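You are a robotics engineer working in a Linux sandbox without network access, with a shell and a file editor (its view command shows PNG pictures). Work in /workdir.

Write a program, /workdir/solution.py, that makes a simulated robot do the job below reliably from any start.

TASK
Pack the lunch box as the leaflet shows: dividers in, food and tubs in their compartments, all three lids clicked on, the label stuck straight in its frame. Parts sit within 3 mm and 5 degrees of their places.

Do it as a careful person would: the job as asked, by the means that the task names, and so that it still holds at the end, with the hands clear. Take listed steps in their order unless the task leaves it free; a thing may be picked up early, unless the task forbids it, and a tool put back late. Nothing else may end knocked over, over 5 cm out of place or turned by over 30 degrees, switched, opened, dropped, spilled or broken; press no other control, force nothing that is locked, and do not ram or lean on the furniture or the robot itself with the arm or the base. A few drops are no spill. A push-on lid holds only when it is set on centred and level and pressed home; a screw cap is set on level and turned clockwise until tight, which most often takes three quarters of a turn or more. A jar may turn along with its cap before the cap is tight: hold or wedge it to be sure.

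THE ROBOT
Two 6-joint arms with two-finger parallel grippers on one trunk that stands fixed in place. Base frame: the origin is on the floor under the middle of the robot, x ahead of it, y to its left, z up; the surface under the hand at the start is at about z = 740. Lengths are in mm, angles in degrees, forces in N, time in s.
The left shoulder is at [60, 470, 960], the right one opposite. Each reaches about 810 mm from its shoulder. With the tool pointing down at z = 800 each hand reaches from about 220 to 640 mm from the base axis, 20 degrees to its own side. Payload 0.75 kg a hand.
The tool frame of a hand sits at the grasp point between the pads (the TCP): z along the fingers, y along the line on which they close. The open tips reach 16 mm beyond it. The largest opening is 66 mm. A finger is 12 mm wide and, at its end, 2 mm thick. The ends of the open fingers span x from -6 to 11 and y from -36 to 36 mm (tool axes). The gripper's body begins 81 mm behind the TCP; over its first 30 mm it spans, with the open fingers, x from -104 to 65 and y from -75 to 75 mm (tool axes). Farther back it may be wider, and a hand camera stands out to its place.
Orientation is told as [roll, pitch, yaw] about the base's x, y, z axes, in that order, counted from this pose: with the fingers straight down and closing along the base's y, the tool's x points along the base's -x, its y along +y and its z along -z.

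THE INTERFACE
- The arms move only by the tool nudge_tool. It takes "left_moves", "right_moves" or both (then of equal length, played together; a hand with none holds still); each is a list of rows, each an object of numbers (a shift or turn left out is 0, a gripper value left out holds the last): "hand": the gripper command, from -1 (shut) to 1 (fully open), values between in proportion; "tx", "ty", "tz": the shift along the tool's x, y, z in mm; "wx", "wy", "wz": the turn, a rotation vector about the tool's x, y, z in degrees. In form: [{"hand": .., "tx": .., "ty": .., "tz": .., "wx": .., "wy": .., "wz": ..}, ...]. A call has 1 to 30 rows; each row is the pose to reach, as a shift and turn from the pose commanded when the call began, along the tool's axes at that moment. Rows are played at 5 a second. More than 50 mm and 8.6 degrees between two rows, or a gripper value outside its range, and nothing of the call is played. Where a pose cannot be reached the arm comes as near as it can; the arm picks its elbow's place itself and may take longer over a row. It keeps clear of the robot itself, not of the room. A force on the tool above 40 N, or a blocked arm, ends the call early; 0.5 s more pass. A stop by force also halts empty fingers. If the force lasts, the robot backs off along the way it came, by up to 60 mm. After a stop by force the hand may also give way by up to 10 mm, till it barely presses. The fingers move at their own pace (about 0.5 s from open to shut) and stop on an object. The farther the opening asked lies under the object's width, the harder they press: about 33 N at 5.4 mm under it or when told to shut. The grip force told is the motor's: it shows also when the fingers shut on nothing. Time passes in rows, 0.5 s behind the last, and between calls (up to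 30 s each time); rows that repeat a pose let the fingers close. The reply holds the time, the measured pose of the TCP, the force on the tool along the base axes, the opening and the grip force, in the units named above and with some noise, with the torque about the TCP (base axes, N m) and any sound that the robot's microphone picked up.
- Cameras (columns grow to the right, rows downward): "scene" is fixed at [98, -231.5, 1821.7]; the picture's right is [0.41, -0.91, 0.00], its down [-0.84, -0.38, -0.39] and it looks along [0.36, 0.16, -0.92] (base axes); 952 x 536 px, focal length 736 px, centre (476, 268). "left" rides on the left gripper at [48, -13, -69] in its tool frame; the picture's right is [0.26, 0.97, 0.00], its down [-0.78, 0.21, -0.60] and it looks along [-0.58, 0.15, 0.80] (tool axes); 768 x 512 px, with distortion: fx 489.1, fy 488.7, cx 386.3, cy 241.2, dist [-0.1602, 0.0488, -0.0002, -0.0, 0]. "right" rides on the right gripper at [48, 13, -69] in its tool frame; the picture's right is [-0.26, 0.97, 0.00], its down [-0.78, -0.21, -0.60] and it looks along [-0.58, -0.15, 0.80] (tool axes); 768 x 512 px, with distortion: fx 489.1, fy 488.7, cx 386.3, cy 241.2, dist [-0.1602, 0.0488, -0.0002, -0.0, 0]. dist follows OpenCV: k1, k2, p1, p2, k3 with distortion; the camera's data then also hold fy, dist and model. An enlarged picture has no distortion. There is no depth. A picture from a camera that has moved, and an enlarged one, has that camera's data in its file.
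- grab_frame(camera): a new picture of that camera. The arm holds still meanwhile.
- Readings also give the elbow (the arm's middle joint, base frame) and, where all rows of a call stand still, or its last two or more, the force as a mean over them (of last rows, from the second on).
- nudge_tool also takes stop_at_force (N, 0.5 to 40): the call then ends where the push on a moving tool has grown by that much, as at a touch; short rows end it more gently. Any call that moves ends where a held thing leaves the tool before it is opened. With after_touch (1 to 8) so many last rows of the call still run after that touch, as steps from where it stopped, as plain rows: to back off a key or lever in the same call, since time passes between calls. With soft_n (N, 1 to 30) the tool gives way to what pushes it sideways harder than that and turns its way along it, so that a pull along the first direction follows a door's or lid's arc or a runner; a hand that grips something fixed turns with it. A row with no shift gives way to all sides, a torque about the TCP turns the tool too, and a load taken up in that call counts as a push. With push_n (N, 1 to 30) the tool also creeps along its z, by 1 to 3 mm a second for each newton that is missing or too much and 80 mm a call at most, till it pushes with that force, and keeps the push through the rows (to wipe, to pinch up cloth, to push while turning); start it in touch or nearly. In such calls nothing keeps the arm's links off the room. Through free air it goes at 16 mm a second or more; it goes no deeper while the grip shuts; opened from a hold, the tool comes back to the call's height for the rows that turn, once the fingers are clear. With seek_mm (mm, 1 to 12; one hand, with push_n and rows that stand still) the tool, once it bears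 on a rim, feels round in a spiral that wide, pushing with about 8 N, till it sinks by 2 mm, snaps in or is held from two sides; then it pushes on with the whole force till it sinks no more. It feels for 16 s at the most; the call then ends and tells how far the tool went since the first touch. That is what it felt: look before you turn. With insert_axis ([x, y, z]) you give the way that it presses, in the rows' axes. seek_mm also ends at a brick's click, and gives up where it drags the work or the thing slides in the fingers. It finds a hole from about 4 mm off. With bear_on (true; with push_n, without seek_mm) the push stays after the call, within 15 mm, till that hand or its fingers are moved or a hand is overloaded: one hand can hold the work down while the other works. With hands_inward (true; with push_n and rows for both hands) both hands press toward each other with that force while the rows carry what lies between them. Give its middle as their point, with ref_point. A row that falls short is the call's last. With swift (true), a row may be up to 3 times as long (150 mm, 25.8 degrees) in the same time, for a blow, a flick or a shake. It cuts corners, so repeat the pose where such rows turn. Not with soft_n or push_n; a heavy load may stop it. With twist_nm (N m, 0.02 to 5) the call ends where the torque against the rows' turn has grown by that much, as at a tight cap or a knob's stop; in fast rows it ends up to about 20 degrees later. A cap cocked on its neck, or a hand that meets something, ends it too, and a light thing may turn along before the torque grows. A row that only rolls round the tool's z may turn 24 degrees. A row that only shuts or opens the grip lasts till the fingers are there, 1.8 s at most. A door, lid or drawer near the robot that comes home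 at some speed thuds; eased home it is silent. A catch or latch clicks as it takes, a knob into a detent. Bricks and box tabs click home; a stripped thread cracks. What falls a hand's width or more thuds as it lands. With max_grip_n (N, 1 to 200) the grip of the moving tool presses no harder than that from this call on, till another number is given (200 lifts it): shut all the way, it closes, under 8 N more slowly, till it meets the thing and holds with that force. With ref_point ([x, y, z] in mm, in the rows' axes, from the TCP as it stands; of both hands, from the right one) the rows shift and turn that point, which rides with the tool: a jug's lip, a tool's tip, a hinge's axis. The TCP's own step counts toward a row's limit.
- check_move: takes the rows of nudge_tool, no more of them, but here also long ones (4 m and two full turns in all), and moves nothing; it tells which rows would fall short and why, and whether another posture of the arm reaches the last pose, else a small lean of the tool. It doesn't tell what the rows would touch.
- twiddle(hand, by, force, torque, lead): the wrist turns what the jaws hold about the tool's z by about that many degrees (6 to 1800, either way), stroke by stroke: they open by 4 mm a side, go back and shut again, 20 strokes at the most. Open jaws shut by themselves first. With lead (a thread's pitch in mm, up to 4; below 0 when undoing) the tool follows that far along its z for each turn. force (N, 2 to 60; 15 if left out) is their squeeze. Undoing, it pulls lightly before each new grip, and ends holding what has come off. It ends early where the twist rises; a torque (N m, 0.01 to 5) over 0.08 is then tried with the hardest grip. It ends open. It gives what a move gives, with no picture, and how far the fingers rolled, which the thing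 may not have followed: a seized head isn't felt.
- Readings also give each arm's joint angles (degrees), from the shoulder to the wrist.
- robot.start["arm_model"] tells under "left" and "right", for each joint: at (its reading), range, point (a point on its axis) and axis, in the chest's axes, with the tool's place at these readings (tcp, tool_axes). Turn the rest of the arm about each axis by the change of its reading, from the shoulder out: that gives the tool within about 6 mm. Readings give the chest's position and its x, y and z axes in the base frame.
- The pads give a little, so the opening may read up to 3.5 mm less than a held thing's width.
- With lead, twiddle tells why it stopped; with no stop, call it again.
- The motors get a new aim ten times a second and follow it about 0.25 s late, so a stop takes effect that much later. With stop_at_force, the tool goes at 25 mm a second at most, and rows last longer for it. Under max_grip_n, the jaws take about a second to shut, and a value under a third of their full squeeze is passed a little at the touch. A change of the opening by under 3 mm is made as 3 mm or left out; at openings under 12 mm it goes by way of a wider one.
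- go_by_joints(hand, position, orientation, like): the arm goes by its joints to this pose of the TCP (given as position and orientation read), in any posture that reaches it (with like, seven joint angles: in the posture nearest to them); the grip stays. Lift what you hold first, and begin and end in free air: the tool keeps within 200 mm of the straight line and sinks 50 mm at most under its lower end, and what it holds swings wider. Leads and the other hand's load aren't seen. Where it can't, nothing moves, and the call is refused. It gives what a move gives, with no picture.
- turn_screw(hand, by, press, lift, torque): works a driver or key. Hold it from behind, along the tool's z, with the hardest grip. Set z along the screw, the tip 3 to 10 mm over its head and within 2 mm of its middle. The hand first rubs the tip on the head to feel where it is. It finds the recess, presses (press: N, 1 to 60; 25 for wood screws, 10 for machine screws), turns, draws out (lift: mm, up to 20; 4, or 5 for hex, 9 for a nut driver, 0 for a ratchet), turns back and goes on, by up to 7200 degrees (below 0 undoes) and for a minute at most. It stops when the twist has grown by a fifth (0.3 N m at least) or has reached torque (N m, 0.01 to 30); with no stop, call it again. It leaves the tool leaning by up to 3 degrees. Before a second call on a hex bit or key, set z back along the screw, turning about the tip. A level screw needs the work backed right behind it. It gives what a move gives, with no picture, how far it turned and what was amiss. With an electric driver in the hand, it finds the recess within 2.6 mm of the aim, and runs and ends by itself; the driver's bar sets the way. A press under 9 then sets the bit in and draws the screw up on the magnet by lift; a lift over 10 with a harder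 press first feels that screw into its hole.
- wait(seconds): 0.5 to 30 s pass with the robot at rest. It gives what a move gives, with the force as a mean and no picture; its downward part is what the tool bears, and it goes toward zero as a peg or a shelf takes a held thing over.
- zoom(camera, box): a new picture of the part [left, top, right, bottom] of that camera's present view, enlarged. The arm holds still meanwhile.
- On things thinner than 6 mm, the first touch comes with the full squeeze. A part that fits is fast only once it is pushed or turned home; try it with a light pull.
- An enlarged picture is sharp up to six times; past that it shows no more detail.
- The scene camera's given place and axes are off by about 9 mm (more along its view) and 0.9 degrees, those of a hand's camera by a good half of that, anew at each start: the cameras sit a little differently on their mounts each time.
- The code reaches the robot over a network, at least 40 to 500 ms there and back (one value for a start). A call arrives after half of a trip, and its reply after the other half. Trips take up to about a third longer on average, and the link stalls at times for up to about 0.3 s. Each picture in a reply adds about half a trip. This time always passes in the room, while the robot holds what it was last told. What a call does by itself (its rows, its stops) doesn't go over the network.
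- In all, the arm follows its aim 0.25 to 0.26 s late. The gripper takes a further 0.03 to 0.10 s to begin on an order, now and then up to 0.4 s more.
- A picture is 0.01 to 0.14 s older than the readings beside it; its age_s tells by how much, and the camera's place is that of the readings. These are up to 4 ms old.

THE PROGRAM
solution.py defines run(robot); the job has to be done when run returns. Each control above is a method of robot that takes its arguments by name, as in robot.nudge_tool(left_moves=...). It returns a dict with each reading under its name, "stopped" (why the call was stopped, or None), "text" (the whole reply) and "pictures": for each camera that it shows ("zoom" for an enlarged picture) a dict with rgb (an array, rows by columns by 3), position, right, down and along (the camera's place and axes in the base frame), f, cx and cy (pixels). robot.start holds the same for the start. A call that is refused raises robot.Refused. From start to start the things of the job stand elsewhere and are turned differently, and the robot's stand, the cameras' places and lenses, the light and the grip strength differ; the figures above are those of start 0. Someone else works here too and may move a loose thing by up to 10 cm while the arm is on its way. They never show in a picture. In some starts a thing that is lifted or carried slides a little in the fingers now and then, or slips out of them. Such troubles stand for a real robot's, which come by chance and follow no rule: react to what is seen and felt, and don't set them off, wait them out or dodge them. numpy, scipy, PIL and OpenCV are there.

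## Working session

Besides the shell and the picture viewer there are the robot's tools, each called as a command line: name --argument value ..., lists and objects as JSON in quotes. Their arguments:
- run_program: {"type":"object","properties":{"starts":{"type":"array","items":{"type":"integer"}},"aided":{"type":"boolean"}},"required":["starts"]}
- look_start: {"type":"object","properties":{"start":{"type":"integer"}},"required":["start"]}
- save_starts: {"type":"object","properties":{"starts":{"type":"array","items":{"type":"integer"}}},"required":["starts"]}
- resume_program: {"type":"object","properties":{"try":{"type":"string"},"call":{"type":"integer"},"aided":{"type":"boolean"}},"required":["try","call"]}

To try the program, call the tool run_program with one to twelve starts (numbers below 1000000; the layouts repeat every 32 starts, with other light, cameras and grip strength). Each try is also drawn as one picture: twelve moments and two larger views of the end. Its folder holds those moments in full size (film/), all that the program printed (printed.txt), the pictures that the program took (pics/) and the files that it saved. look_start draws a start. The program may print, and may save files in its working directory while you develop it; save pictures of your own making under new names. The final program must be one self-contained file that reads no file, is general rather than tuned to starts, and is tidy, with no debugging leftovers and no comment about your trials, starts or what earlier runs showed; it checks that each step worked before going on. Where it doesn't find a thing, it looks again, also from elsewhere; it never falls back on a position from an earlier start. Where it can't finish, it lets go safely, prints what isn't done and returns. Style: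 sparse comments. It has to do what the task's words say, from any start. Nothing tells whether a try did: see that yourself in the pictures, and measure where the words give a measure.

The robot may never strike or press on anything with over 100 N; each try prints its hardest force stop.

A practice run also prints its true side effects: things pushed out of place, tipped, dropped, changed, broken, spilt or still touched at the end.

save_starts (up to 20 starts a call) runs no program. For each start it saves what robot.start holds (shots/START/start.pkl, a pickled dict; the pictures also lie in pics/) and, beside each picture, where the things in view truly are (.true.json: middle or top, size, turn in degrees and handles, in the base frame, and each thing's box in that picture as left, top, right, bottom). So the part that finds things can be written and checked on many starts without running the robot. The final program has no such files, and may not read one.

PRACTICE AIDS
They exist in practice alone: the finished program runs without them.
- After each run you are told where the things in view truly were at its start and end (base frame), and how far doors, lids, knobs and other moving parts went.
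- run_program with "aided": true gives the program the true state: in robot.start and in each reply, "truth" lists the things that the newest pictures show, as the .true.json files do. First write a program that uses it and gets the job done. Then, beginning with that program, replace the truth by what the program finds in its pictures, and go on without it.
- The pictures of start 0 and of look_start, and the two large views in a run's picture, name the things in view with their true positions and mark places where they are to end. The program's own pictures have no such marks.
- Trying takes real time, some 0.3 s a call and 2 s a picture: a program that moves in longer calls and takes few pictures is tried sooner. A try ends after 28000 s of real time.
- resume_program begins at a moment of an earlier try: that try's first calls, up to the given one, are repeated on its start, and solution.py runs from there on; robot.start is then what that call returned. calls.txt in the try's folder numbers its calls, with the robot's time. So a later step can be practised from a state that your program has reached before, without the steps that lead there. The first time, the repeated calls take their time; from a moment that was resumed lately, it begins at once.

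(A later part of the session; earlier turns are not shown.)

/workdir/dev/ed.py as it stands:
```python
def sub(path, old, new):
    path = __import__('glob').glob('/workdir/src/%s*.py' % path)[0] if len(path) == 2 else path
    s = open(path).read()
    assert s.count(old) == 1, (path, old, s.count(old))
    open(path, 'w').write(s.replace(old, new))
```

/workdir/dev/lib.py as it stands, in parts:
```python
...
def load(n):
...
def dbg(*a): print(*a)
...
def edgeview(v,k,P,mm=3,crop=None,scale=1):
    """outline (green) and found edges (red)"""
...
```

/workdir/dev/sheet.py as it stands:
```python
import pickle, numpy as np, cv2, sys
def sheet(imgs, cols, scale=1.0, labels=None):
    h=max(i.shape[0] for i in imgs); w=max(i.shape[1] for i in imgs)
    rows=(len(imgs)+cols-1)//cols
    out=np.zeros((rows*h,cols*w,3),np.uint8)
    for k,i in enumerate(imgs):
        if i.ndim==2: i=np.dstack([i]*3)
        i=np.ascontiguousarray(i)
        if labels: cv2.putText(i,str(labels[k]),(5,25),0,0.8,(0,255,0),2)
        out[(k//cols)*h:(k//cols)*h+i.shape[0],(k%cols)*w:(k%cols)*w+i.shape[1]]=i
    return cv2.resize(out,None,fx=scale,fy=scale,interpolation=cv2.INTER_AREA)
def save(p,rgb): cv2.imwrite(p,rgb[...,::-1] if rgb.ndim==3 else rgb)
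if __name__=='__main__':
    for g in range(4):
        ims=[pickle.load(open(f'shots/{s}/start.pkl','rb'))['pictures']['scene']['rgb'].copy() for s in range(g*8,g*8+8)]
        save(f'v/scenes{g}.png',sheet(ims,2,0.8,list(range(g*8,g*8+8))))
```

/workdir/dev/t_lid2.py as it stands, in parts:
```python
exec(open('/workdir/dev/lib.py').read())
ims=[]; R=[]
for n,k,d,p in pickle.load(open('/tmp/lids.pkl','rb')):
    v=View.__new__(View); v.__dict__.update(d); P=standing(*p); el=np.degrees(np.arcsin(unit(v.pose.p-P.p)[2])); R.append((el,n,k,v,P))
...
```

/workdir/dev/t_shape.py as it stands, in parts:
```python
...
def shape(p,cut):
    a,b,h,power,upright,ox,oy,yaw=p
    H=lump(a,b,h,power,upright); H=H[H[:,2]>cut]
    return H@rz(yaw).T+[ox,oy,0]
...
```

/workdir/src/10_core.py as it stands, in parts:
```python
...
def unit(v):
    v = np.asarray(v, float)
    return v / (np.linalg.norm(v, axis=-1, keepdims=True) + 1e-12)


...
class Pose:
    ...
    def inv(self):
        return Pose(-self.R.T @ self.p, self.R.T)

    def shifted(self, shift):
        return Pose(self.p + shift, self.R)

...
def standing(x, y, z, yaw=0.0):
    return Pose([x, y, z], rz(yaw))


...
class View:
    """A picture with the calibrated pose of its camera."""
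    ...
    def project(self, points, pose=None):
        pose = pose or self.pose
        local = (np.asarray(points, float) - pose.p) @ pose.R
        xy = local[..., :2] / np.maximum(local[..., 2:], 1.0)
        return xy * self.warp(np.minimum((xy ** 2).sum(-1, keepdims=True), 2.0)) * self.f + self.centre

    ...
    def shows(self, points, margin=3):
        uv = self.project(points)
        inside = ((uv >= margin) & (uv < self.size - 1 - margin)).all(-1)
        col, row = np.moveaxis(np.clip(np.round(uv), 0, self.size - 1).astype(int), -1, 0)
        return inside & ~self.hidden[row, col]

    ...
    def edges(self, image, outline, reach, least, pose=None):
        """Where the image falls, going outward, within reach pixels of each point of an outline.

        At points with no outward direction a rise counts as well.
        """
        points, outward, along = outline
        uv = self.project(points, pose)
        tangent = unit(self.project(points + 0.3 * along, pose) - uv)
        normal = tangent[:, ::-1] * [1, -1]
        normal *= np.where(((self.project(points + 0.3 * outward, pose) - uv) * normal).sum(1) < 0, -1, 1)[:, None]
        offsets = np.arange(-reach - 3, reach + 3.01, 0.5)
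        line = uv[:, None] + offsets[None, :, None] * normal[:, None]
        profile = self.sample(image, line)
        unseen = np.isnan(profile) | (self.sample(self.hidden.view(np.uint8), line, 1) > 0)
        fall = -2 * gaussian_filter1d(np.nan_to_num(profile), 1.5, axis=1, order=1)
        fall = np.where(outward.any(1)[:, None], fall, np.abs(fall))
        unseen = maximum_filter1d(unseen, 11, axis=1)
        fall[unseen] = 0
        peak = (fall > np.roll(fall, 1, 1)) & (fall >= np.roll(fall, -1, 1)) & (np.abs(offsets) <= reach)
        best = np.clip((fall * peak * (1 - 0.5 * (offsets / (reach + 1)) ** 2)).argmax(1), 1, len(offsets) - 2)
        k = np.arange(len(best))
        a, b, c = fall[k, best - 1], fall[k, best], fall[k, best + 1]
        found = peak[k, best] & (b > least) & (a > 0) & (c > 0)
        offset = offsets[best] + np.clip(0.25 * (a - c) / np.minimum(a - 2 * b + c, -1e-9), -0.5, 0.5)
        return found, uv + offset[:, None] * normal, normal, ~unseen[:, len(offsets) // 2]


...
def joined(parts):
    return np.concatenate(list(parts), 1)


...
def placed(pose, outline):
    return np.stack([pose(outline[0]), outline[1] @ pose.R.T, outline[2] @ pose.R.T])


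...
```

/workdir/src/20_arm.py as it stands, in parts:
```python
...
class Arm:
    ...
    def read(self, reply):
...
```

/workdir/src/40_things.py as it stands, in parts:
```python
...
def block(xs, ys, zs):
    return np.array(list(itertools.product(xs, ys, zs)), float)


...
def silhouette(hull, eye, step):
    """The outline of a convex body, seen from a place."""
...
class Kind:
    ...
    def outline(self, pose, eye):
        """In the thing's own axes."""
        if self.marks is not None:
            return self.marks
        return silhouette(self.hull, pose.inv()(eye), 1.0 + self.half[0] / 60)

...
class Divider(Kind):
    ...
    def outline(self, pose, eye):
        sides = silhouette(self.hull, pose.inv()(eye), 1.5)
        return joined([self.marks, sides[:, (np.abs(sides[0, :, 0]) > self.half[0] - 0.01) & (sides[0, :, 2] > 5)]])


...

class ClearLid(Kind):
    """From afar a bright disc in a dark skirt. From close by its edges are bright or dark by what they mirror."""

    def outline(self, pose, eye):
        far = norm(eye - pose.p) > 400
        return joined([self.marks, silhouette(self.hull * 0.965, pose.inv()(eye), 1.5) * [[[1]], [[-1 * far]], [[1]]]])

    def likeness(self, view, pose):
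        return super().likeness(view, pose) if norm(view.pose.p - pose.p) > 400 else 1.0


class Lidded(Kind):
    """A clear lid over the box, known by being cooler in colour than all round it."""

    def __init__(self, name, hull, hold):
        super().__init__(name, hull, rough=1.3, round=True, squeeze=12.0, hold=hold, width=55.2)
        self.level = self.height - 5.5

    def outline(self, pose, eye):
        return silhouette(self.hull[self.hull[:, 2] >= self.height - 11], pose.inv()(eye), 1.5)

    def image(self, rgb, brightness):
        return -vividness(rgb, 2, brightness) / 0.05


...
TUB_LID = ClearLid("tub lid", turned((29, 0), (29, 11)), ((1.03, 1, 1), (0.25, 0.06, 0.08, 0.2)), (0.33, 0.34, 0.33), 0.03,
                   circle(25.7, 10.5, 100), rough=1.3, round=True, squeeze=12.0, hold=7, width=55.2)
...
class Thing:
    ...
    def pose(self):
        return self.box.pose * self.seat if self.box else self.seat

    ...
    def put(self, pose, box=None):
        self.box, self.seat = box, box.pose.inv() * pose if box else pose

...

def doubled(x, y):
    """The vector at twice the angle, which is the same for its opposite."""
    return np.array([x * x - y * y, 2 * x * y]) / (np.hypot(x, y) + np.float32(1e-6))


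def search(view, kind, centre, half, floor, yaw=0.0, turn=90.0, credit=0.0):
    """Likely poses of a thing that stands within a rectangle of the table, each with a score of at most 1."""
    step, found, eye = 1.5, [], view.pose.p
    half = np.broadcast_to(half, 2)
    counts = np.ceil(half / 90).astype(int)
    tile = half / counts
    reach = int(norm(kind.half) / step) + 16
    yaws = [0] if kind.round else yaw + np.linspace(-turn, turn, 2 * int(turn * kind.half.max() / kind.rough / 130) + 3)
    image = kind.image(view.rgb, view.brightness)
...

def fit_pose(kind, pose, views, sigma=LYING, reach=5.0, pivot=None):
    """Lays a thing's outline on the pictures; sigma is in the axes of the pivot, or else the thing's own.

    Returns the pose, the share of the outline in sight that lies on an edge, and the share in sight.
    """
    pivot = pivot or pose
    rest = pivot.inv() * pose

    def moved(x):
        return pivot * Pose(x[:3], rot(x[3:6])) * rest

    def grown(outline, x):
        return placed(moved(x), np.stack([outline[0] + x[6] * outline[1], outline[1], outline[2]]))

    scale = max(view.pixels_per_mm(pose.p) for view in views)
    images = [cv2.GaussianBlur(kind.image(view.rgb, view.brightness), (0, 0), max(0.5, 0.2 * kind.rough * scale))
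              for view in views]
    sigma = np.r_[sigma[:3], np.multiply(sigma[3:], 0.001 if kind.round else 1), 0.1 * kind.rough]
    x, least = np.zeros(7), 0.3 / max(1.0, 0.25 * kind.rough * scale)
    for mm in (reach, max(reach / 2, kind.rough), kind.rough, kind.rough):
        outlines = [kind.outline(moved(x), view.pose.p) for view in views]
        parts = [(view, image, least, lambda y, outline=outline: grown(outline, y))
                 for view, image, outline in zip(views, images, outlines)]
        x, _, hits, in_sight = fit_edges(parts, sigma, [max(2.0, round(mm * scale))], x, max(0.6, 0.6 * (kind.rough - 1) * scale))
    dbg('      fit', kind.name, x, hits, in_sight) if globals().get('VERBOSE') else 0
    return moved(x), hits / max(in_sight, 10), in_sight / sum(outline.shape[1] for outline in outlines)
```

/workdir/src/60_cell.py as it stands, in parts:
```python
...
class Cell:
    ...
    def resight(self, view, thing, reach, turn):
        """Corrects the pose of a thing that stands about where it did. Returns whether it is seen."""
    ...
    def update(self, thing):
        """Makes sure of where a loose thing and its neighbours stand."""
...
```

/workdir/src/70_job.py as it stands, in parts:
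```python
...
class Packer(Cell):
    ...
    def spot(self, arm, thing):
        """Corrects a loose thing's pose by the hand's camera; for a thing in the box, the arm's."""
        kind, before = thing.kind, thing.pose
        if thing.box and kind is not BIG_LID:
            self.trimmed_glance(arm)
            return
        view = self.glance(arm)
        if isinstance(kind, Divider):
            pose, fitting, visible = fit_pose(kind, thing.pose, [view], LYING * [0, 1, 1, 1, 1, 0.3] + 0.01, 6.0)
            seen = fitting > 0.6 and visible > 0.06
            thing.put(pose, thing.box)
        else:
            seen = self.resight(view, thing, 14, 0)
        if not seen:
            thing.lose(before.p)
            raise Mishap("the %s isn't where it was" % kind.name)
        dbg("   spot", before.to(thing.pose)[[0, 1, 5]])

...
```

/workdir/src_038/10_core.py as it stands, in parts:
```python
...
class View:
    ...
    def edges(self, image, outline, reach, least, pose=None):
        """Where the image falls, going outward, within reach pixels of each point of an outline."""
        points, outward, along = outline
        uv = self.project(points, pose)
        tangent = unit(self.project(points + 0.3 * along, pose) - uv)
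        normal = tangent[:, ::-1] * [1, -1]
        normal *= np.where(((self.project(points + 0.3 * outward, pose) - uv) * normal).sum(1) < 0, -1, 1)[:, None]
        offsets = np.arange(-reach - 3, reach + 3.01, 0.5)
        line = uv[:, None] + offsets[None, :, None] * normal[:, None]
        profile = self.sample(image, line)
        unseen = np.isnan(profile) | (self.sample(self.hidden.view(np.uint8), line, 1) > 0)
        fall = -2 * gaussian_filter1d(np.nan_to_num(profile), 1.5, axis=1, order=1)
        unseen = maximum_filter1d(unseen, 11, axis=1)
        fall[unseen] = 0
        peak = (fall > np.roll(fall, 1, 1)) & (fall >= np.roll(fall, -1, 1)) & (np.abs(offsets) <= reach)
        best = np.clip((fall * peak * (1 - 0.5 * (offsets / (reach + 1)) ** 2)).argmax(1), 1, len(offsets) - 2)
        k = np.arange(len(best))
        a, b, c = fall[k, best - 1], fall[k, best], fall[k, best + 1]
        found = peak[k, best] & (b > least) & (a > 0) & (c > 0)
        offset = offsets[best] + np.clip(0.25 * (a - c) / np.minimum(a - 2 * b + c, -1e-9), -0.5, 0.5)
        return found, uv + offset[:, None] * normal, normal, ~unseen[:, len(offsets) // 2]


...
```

```bash
cd /workdir; cat > dev/t_lid4.py <<'E'
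exec(open('/workdir/dev/lib.py').read())
import time
def traced(view, kind, pose, reach=9.0, sig=1.5, sat=0.12):
    image = cv2.GaussianBlur(kind.image(view.rgb, view.brightness), (0, 0), sig)
    down, across = np.gradient(image)
    lines = cv2.GaussianBlur((across + 1j * down).astype(np.complex64).__pow__(2).view(np.float32).reshape(*image.shape,2) / (across**2 + down**2 + sat**2)[...,None], (0, 0), 1.2)
    lines[view.hidden] = 0
    points, _, along = placed(pose, kind.outline(pose, view.pose.p))
    tangent = unit(view.project(points + along) - view.project(points))
    normal = -np.column_stack([tangent[:, 0] ** 2 - tangent[:, 1] ** 2, 2 * tangent.prod(1)])
    steps = np.arange(-reach, reach + 0.1, 0.75)
    shifts = block(steps, steps, np.arange(-3, 3.1, 1))
    uv = view.project(points + shifts[:, None]).astype(np.float32)
    scores = (cv2.remap(lines, uv, None, cv2.INTER_LINEAR) * normal).sum(2).mean(1)
    return pose.shifted(shifts[scores.argmax()]), scores.max()
ims=[]; R=[]
for n,k,d,p in pickle.load(open('/tmp/lids.pkl','rb')):
    v=View.__new__(View); v.__dict__.update(d); P=standing(*p); el=np.degrees(np.arcsin(unit(v.pose.p-P.p)[2])); R.append((el,n,k,v,P))
for el,n,k,v,P in sorted(R,key=lambda e:e[0]):
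    t=time.time(); pose,s=traced(v,TUB_LID,P); t=time.time()-t
    e=[round(float(traced(v,TUB_LID,P.shifted(d))[1]),2) for d in (-70*unit(v.pose.R[:,1]*[1,1,0]),20*unit(v.pose.R[:,0]*[1,1,0]),20*unit(v.pose.R[:,1]*[1,1,0]))]
    print(n[9:],k,'el %.0f %.2f'%(el,s),pose.p-P.p,'empty',e,'%.1f'%t)
    im=edgeview(v,TUB_LID,pose,1.0,crop=300); o=np.zeros((230,300,3),np.uint8); o[:im.shape[0],:im.shape[1]]=im[:230]; ims.append(o)
save('v/a.png',sheet(ims[:10],5,1.0,list(range(15))))
E
python3 dev/t_lid4.py
```

```text
8 440 el 18 0.73 [-1.5  4.5  2. ] empty [0.18, 0.42, 0.53] 0.1
17 456 el 24 0.59 [ 0.75  1.5  -1.  ] empty [0.07, 0.25, 0.34] 0.1
3 507 el 31 0.73 [1.5  2.25 2.  ] empty [0.1, 0.26, 0.43] 0.1
18 500 el 31 0.64 [-3.75 -2.25  2.  ] empty [0.06, 0.28, 0.2] 0.1
26 595 el 32 0.74 [-3.75  2.25 -1.  ] empty [0.11, 0.29, 0.19] 0.1
21 466 el 34 0.72 [0.75 0.75 0.  ] empty [0.12, 0.24, 0.3] 0.1
46 596 el 34 0.68 [ 0.75 -0.75  1.  ] empty [0.12, 0.19, 0.36] 0.1
18 599 el 39 0.75 [ 0.  -1.5 -1. ] empty [0.12, 0.27, 0.33] 0.1
31 560 el 41 0.79 [-1.5  1.5 -2. ] empty [0.08, 0.35, 0.21] 0.1
2 587 el 41 0.83 [0.75 1.5  0.  ] empty [0.14, 0.26, 0.51] 0.1
26 495 el 41 0.76 [0.75 0.75 0.  ] empty [0.04, 0.22, 0.38] 0.1
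2 459 el 49 0.80 [3. 0. 0.] empty [0.08, 0.3, 0.44] 0.1
31 425 el 50 0.72 [-1.5  3.  -2. ] empty [0.06, 0.2, 0.16] 0.1
31 463 el 52 0.70 [-1.5   2.25 -1.  ] empty [0.05, 0.2, 0.15] 0.1
46 559 el 55 0.76 [ 0.  0. -1.] empty [0.06, 0.18, 0.19] 0.1
46 616 el 57 0.81 [ 3.  3. -2.] empty [0.04, 0.25, 0.44] 0.1
0 572 el 59 0.79 [ 3.75  3.   -1.  ] empty [0.1, 0.23, 0.41] 0.1
0 614 el 59 0.81 [-2.25  3.75  0.  ] empty [0.05, 0.43, 0.25] 0.1
21 480 el 60 0.83 [-0.75  1.5   2.  ] empty [0.05, 0.24, 0.46] 0.1
0 630 el 61 0.91 [ 3.    3.75 -1.  ] empty [0.08, 0.16, 0.41] 0.1
18 621 el 61 0.81 [ 2.25  1.5  -3.  ] empty [0.07, 0.13, 0.18] 0.1
18 547 el 61 0.83 [ 2.25  0.75 -2.  ] empty [0.05, 0.18, 0.34] 0.1
26 480 el 62 0.25 [-2.25 -2.25 -2.  ] empty [0.02, 0.18, 0.11] 0.1
11 519 el 62 0.88 [ 0.75  5.25 -1.  ] empty [0.05, 0.18, 0.51] 0.1
2 527 el 65 0.91 [2.25 2.25 1.  ] empty [0.01, 0.23, 0.48] 0.1
2 473 el 65 0.90 [1.5  2.25 0.  ] empty [0.03, 0.26, 0.41] 0.1
11 472 el 67 0.90 [0.75 3.75 0.  ] empty [0.0, 0.31, 0.59] 0.1
3 571 el 71 0.89 [0.   0.75 1.  ] empty [0.01, 0.19, 0.13] 0.1
21 520 el 79 0.78 [0.  1.5 0. ] empty [0.03, 0.17, 0.15] 0.1
11 505 el 80 0.87 [-2.25  3.   -1.  ] empty [0.06, 0.23, 0.43] 0.1
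11 456 el 80 0.86 [-2.25  2.25 -2.  ] empty [0.02, 0.15, 0.3] 0.1
0 551 el 85 0.77 [-0.75  2.25  0.  ] empty [0.01, 0.08, 0.2] 0.1
```

View /workdir/v/a.png

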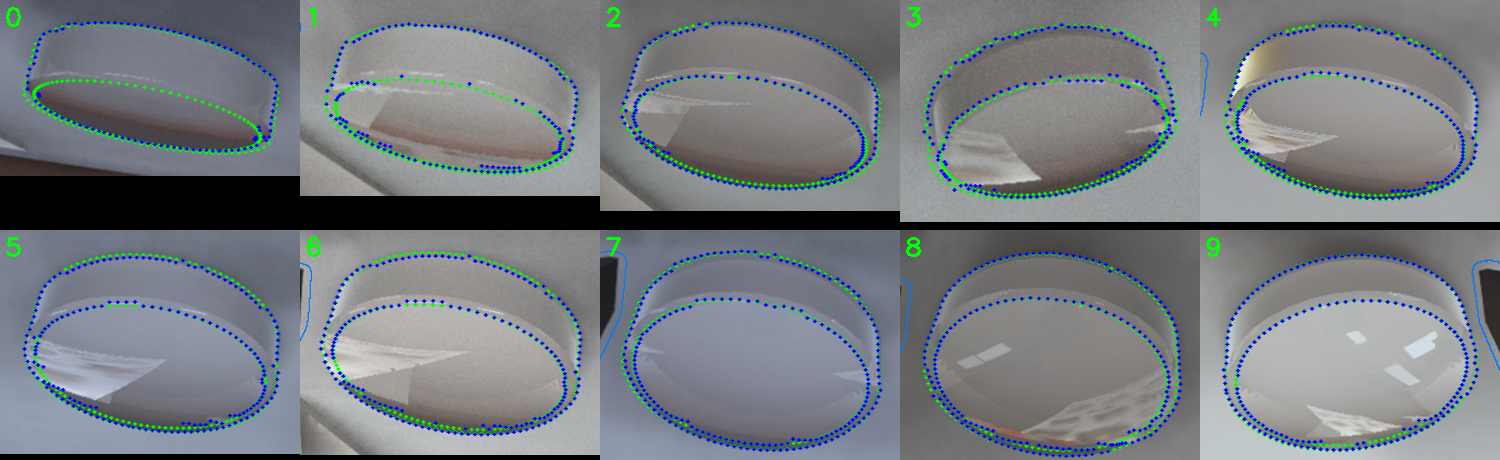

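```bash
cd /workdir; python3 - <<'E'
exec(open('dev/ed.py').read())
import re
sub('10','''        """Where the image falls, going outward, within reach pixels of each point of an outline.

        At points with no outward direction a rise counts as well.
        """
''','''        """Where the image falls, going outward, within reach pixels of each point of an outline."""
''')
sub('10','''        fall = np.where(outward.any(1)[:, None], fall, np.abs(fall))
''','')
s=open('src/40_things.py').read(); old=open('src_038/40_things.py').read()
a=old[old.index('def search('):old.index('def fit_pose(')]
s=s[:s.index('def doubled(')]+a+s[s.index('def fit_pose('):]
s=s[:s.index('class ClearLid')]+'''class ClearLid(Kind):
    """From afar a bright disc in a dark skirt. From close by its edges are bright or dark by what they mirror."""

    def outline(self, pose, eye):
        return joined([self.marks, silhouette(self.hull * 0.965, pose.inv()(eye), 1.5) * [[[1]], [[-1]], [[1]]]])

    def traced(self, view, pose):
        """The pose nearby at which the outline best runs along edges of either kind, or None."""
        down, across = np.gradient(cv2.GaussianBlur(self.image(view.rgb, view.brightness), (0, 0), 1.5))
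        lines = np.dstack([down ** 2 - across ** 2, -2 * down * across]) / (down ** 2 + across ** 2 + 0.015)[..., None]
        lines = cv2.GaussianBlur(lines, (0, 0), 1.2) * ~view.hidden[..., None]
        points, _, along = placed(pose, self.outline(pose, view.pose.p))
        u, v = unit(view.project(points + along) - view.project(points)).T
        steps = np.arange(-12, 12.1, 0.75)
        shifts = block(steps, steps, range(-3, 4))
        met = cv2.remap(lines, np.float32(view.project(points + shifts[:, None])), None, cv2.INTER_LINEAR)
        scores = (met * np.column_stack([u * u - v * v, 2 * u * v])).sum(2).mean(1)
        shift = shifts[scores.argmax()]
        dbg("      traced", shift, "%.2f of %.2f" % (scores.max(), view.shows(points + shift).mean()))
        return pose.shifted(shift * [1, 1, 0]) if scores.max() > 0.48 * max(0.4, view.shows(points + shift).mean()) else None


'''+s[s.index('class Lidded'):]
open('src/40_things.py','w').write(s)
sub('70','''            thing.put(pose, thing.box)
        else:
            seen = self.resight(view, thing, 14, 0)
''','''            thing.put(pose, thing.box)
        elif kind is TUB_LID:
            seen = kind.traced(view, before)
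            thing.put(seen or before)
        else:
            seen = self.resight(view, thing, 14, 0)
''')
E
diff <(sed -n '/^def search/,/^def fit_pose/p' src/40_things.py) <(sed -n '/^def search/,/^def fit_pose/p' src_038/40_things.py) && python3 - <<'E'
exec(open('/workdir/dev/lib.py').read())
o=[]; dbg=lambda *a:o.append(a[2])
for n,k,d,p in pickle.load(open('/tmp/lids.pkl','rb')):
    v=View.__new__(View); v.__dict__.update(d); r=TUB_LID.traced(v,standing(*p)); o[-1]+=' ok' if r else ' NO'
print(o)
E
cat > dev/ev.sh <<'E'
#!/bin/bash
# ev.sh run first last [drop] : the log between two calls without routine lines
awk -v a=$2 -v b=$3 '{ if (match($0,/^\[[0-9]+\]/)) n=substr($0,2,RLENGTH-2)+0; if (n>=a && n<=b) print }' /workdir/runs/$1/dev.txt | grep -v -E "${4:-sight|lies}" | cut -c1-${5:-190}
E
chmod +x dev/ev.sh; dev/ev.sh 041_start3 565 600 "lies|sight (box|cro|rib|chi|rice|rad|sau|clo)"; tail -22 runs/041_start3/dev.txt | grep -E "line|Fail" | cut -c1-100
```

```text
['0.86 of 1.00 ok', '0.90 of 1.00 ok', '0.86 of 1.00 ok', '0.88 of 1.00 ok', '0.59 of 1.00 ok', '0.63 of 1.00 ok', '0.83 of 1.00 ok', '0.75 of 1.00 ok', '0.81 of 1.00 ok', '0.79 of 1.00 ok', '0.90 of 1.00 ok', '0.91 of 1.00 ok', '0.83 of 1.00 ok', '0.72 of 1.00 ok', '0.83 of 1.00 ok', '0.78 of 1.00 ok', '0.25 of 0.31 ok', '0.76 of 1.00 ok', '0.74 of 1.00 ok', '0.73 of 1.00 ok', '0.89 of 1.00 ok', '0.72 of 1.00 ok', '0.70 of 1.00 ok', '0.79 of 1.00 ok', '0.76 of 0.99 ok', '0.68 of 1.00 ok', '0.81 of 1.00 ok', '0.73 of 1.00 ok', '0.77 of 1.00 ok', '0.78 of 0.95 ok', '0.81 of 1.00 ok', '0.91 of 1.00 ok']
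== checkpoint 567 t 1042.7
[568]       sight tub lid [518.17 314.47 740.  ] -0.0 score 0.51 fit 0.69 vis 1.00 like 0.79 [([528.0, 312.0, 745.0], -113.0, 0)]
[569] tub lid left relay cost 4.2 lean 10 [238. -30. 740.] [15.34 44.6  82.02  9.91 53.47 71.46] [67.28 52.06 66.81  9.47 59.93 79.84]
[571]       sight tub lid [518.36 315.81 740.  ] -0.0 score 0.81 fit 0.97 vis 1.00 like 0.86 [([528.0, 312.0, 745.0], -113.0, 0)]
[571]    spot [0.19 1.34 0.  ]
[574]       lower [ 0.5  -0.12  0.2  -0.18  0.14  0.09] [-1.1  0.4  5.7]
[575]    grip [ 1.51 -0.78  0.13 -0.21 -0.16  0.24] width 56.5 force 9.5
[577]       lower [ 2.1  -0.12 -2.6   0.35 -0.64 -0.08] [-2.3  5.5  2.9]
[579]    release [ 1.26  2.09  1.14  0.31 -0.78  0.25] [  3.3 -10.2  -3.9]
== checkpoint 583 t 1076.2
[585]       sight tub lid [249.12  62.93 740.  ] -0.0 score 0.31 fit 0.37 vis 1.00 like 0.86 [([244.0, -29.0, 745.0], -158.0, 0)]
[585]       sight tub lid [363.38  60.12 740.  ] 0.0 score 0.23 fit 0.33 vis 1.00 like 0.85 [([363.0, -51.0, 755.0], -85.0, 0)]
[586]       sight tub lid [363.77  60.44 740.  ] -0.0 score 0.23 fit 0.28 vis 1.00 like 0.88 [([363.0, -51.0, 755.0], -85.0, 0)]
[590]       sight tub lid [249.14  62.6  740.  ] -0.0 score 0.28 fit 0.35 vis 1.00 like 0.78 [([244.0, -29.0, 745.0], -158.0, 0)]
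[590]       sight tub lid [363.68  60.59 740.  ] 0.0 score 0.23 fit 0.32 vis 1.00 like 0.80 [([363.0, -51.0, 755.0], -85.0, 0)]
[591]       sight tub lid [363.7   60.53 740.  ] -0.0 score 0.25 fit 0.31 vis 1.00 like 0.91 [([363.0, -51.0, 755.0], -85.0, 0)]
FAILED the tub lid isn't to be found
Traceback (most recent call last):
  File "solution.py", line 2175, in run
    for tub in c.of_kind(RADISH, SAUCE): c.cap(tub, contents)
                                         ~~~~~^^^^^^^^^^^^^^^
  File "solution.py", line 1941, in cap
    if self.clicked_on(lid):
       ~~~~~~~~~~~~~~~^^^^^
  File "solution.py", line 1928, in clicked_on
    self.fetch(lid)
    ~~~~~~~~~~^^^^^
  File "solution.py", line 1807, in fetch
    self.update(thing)
    ~~~~~~~~~~~^^^^^^^
  File "solution.py", line 1461, in update
    self.find(other)
    ~~~~~~~~~^^^^^^^
  File "solution.py", line 1449, in find
    raise Failed("the %s isn't to be found" % thing.kind.name)
<run_path>.Failed: the tub lid isn't to be found
real 1404 s, cpu 115 s, sim 1089.2
  File "solution.py", line 2175, in run
  File "solution.py", line 1941, in cap
  File "solution.py", line 1928, in clicked_on
  File "solution.py", line 1807, in fetch
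  File "solution.py", line 1461, in update
  File "solution.py", line 1449, in find
    raise Failed("the %s isn't to be found" % thing.kind.name)
<run_path>.Failed: the tub lid isn't to be found
```

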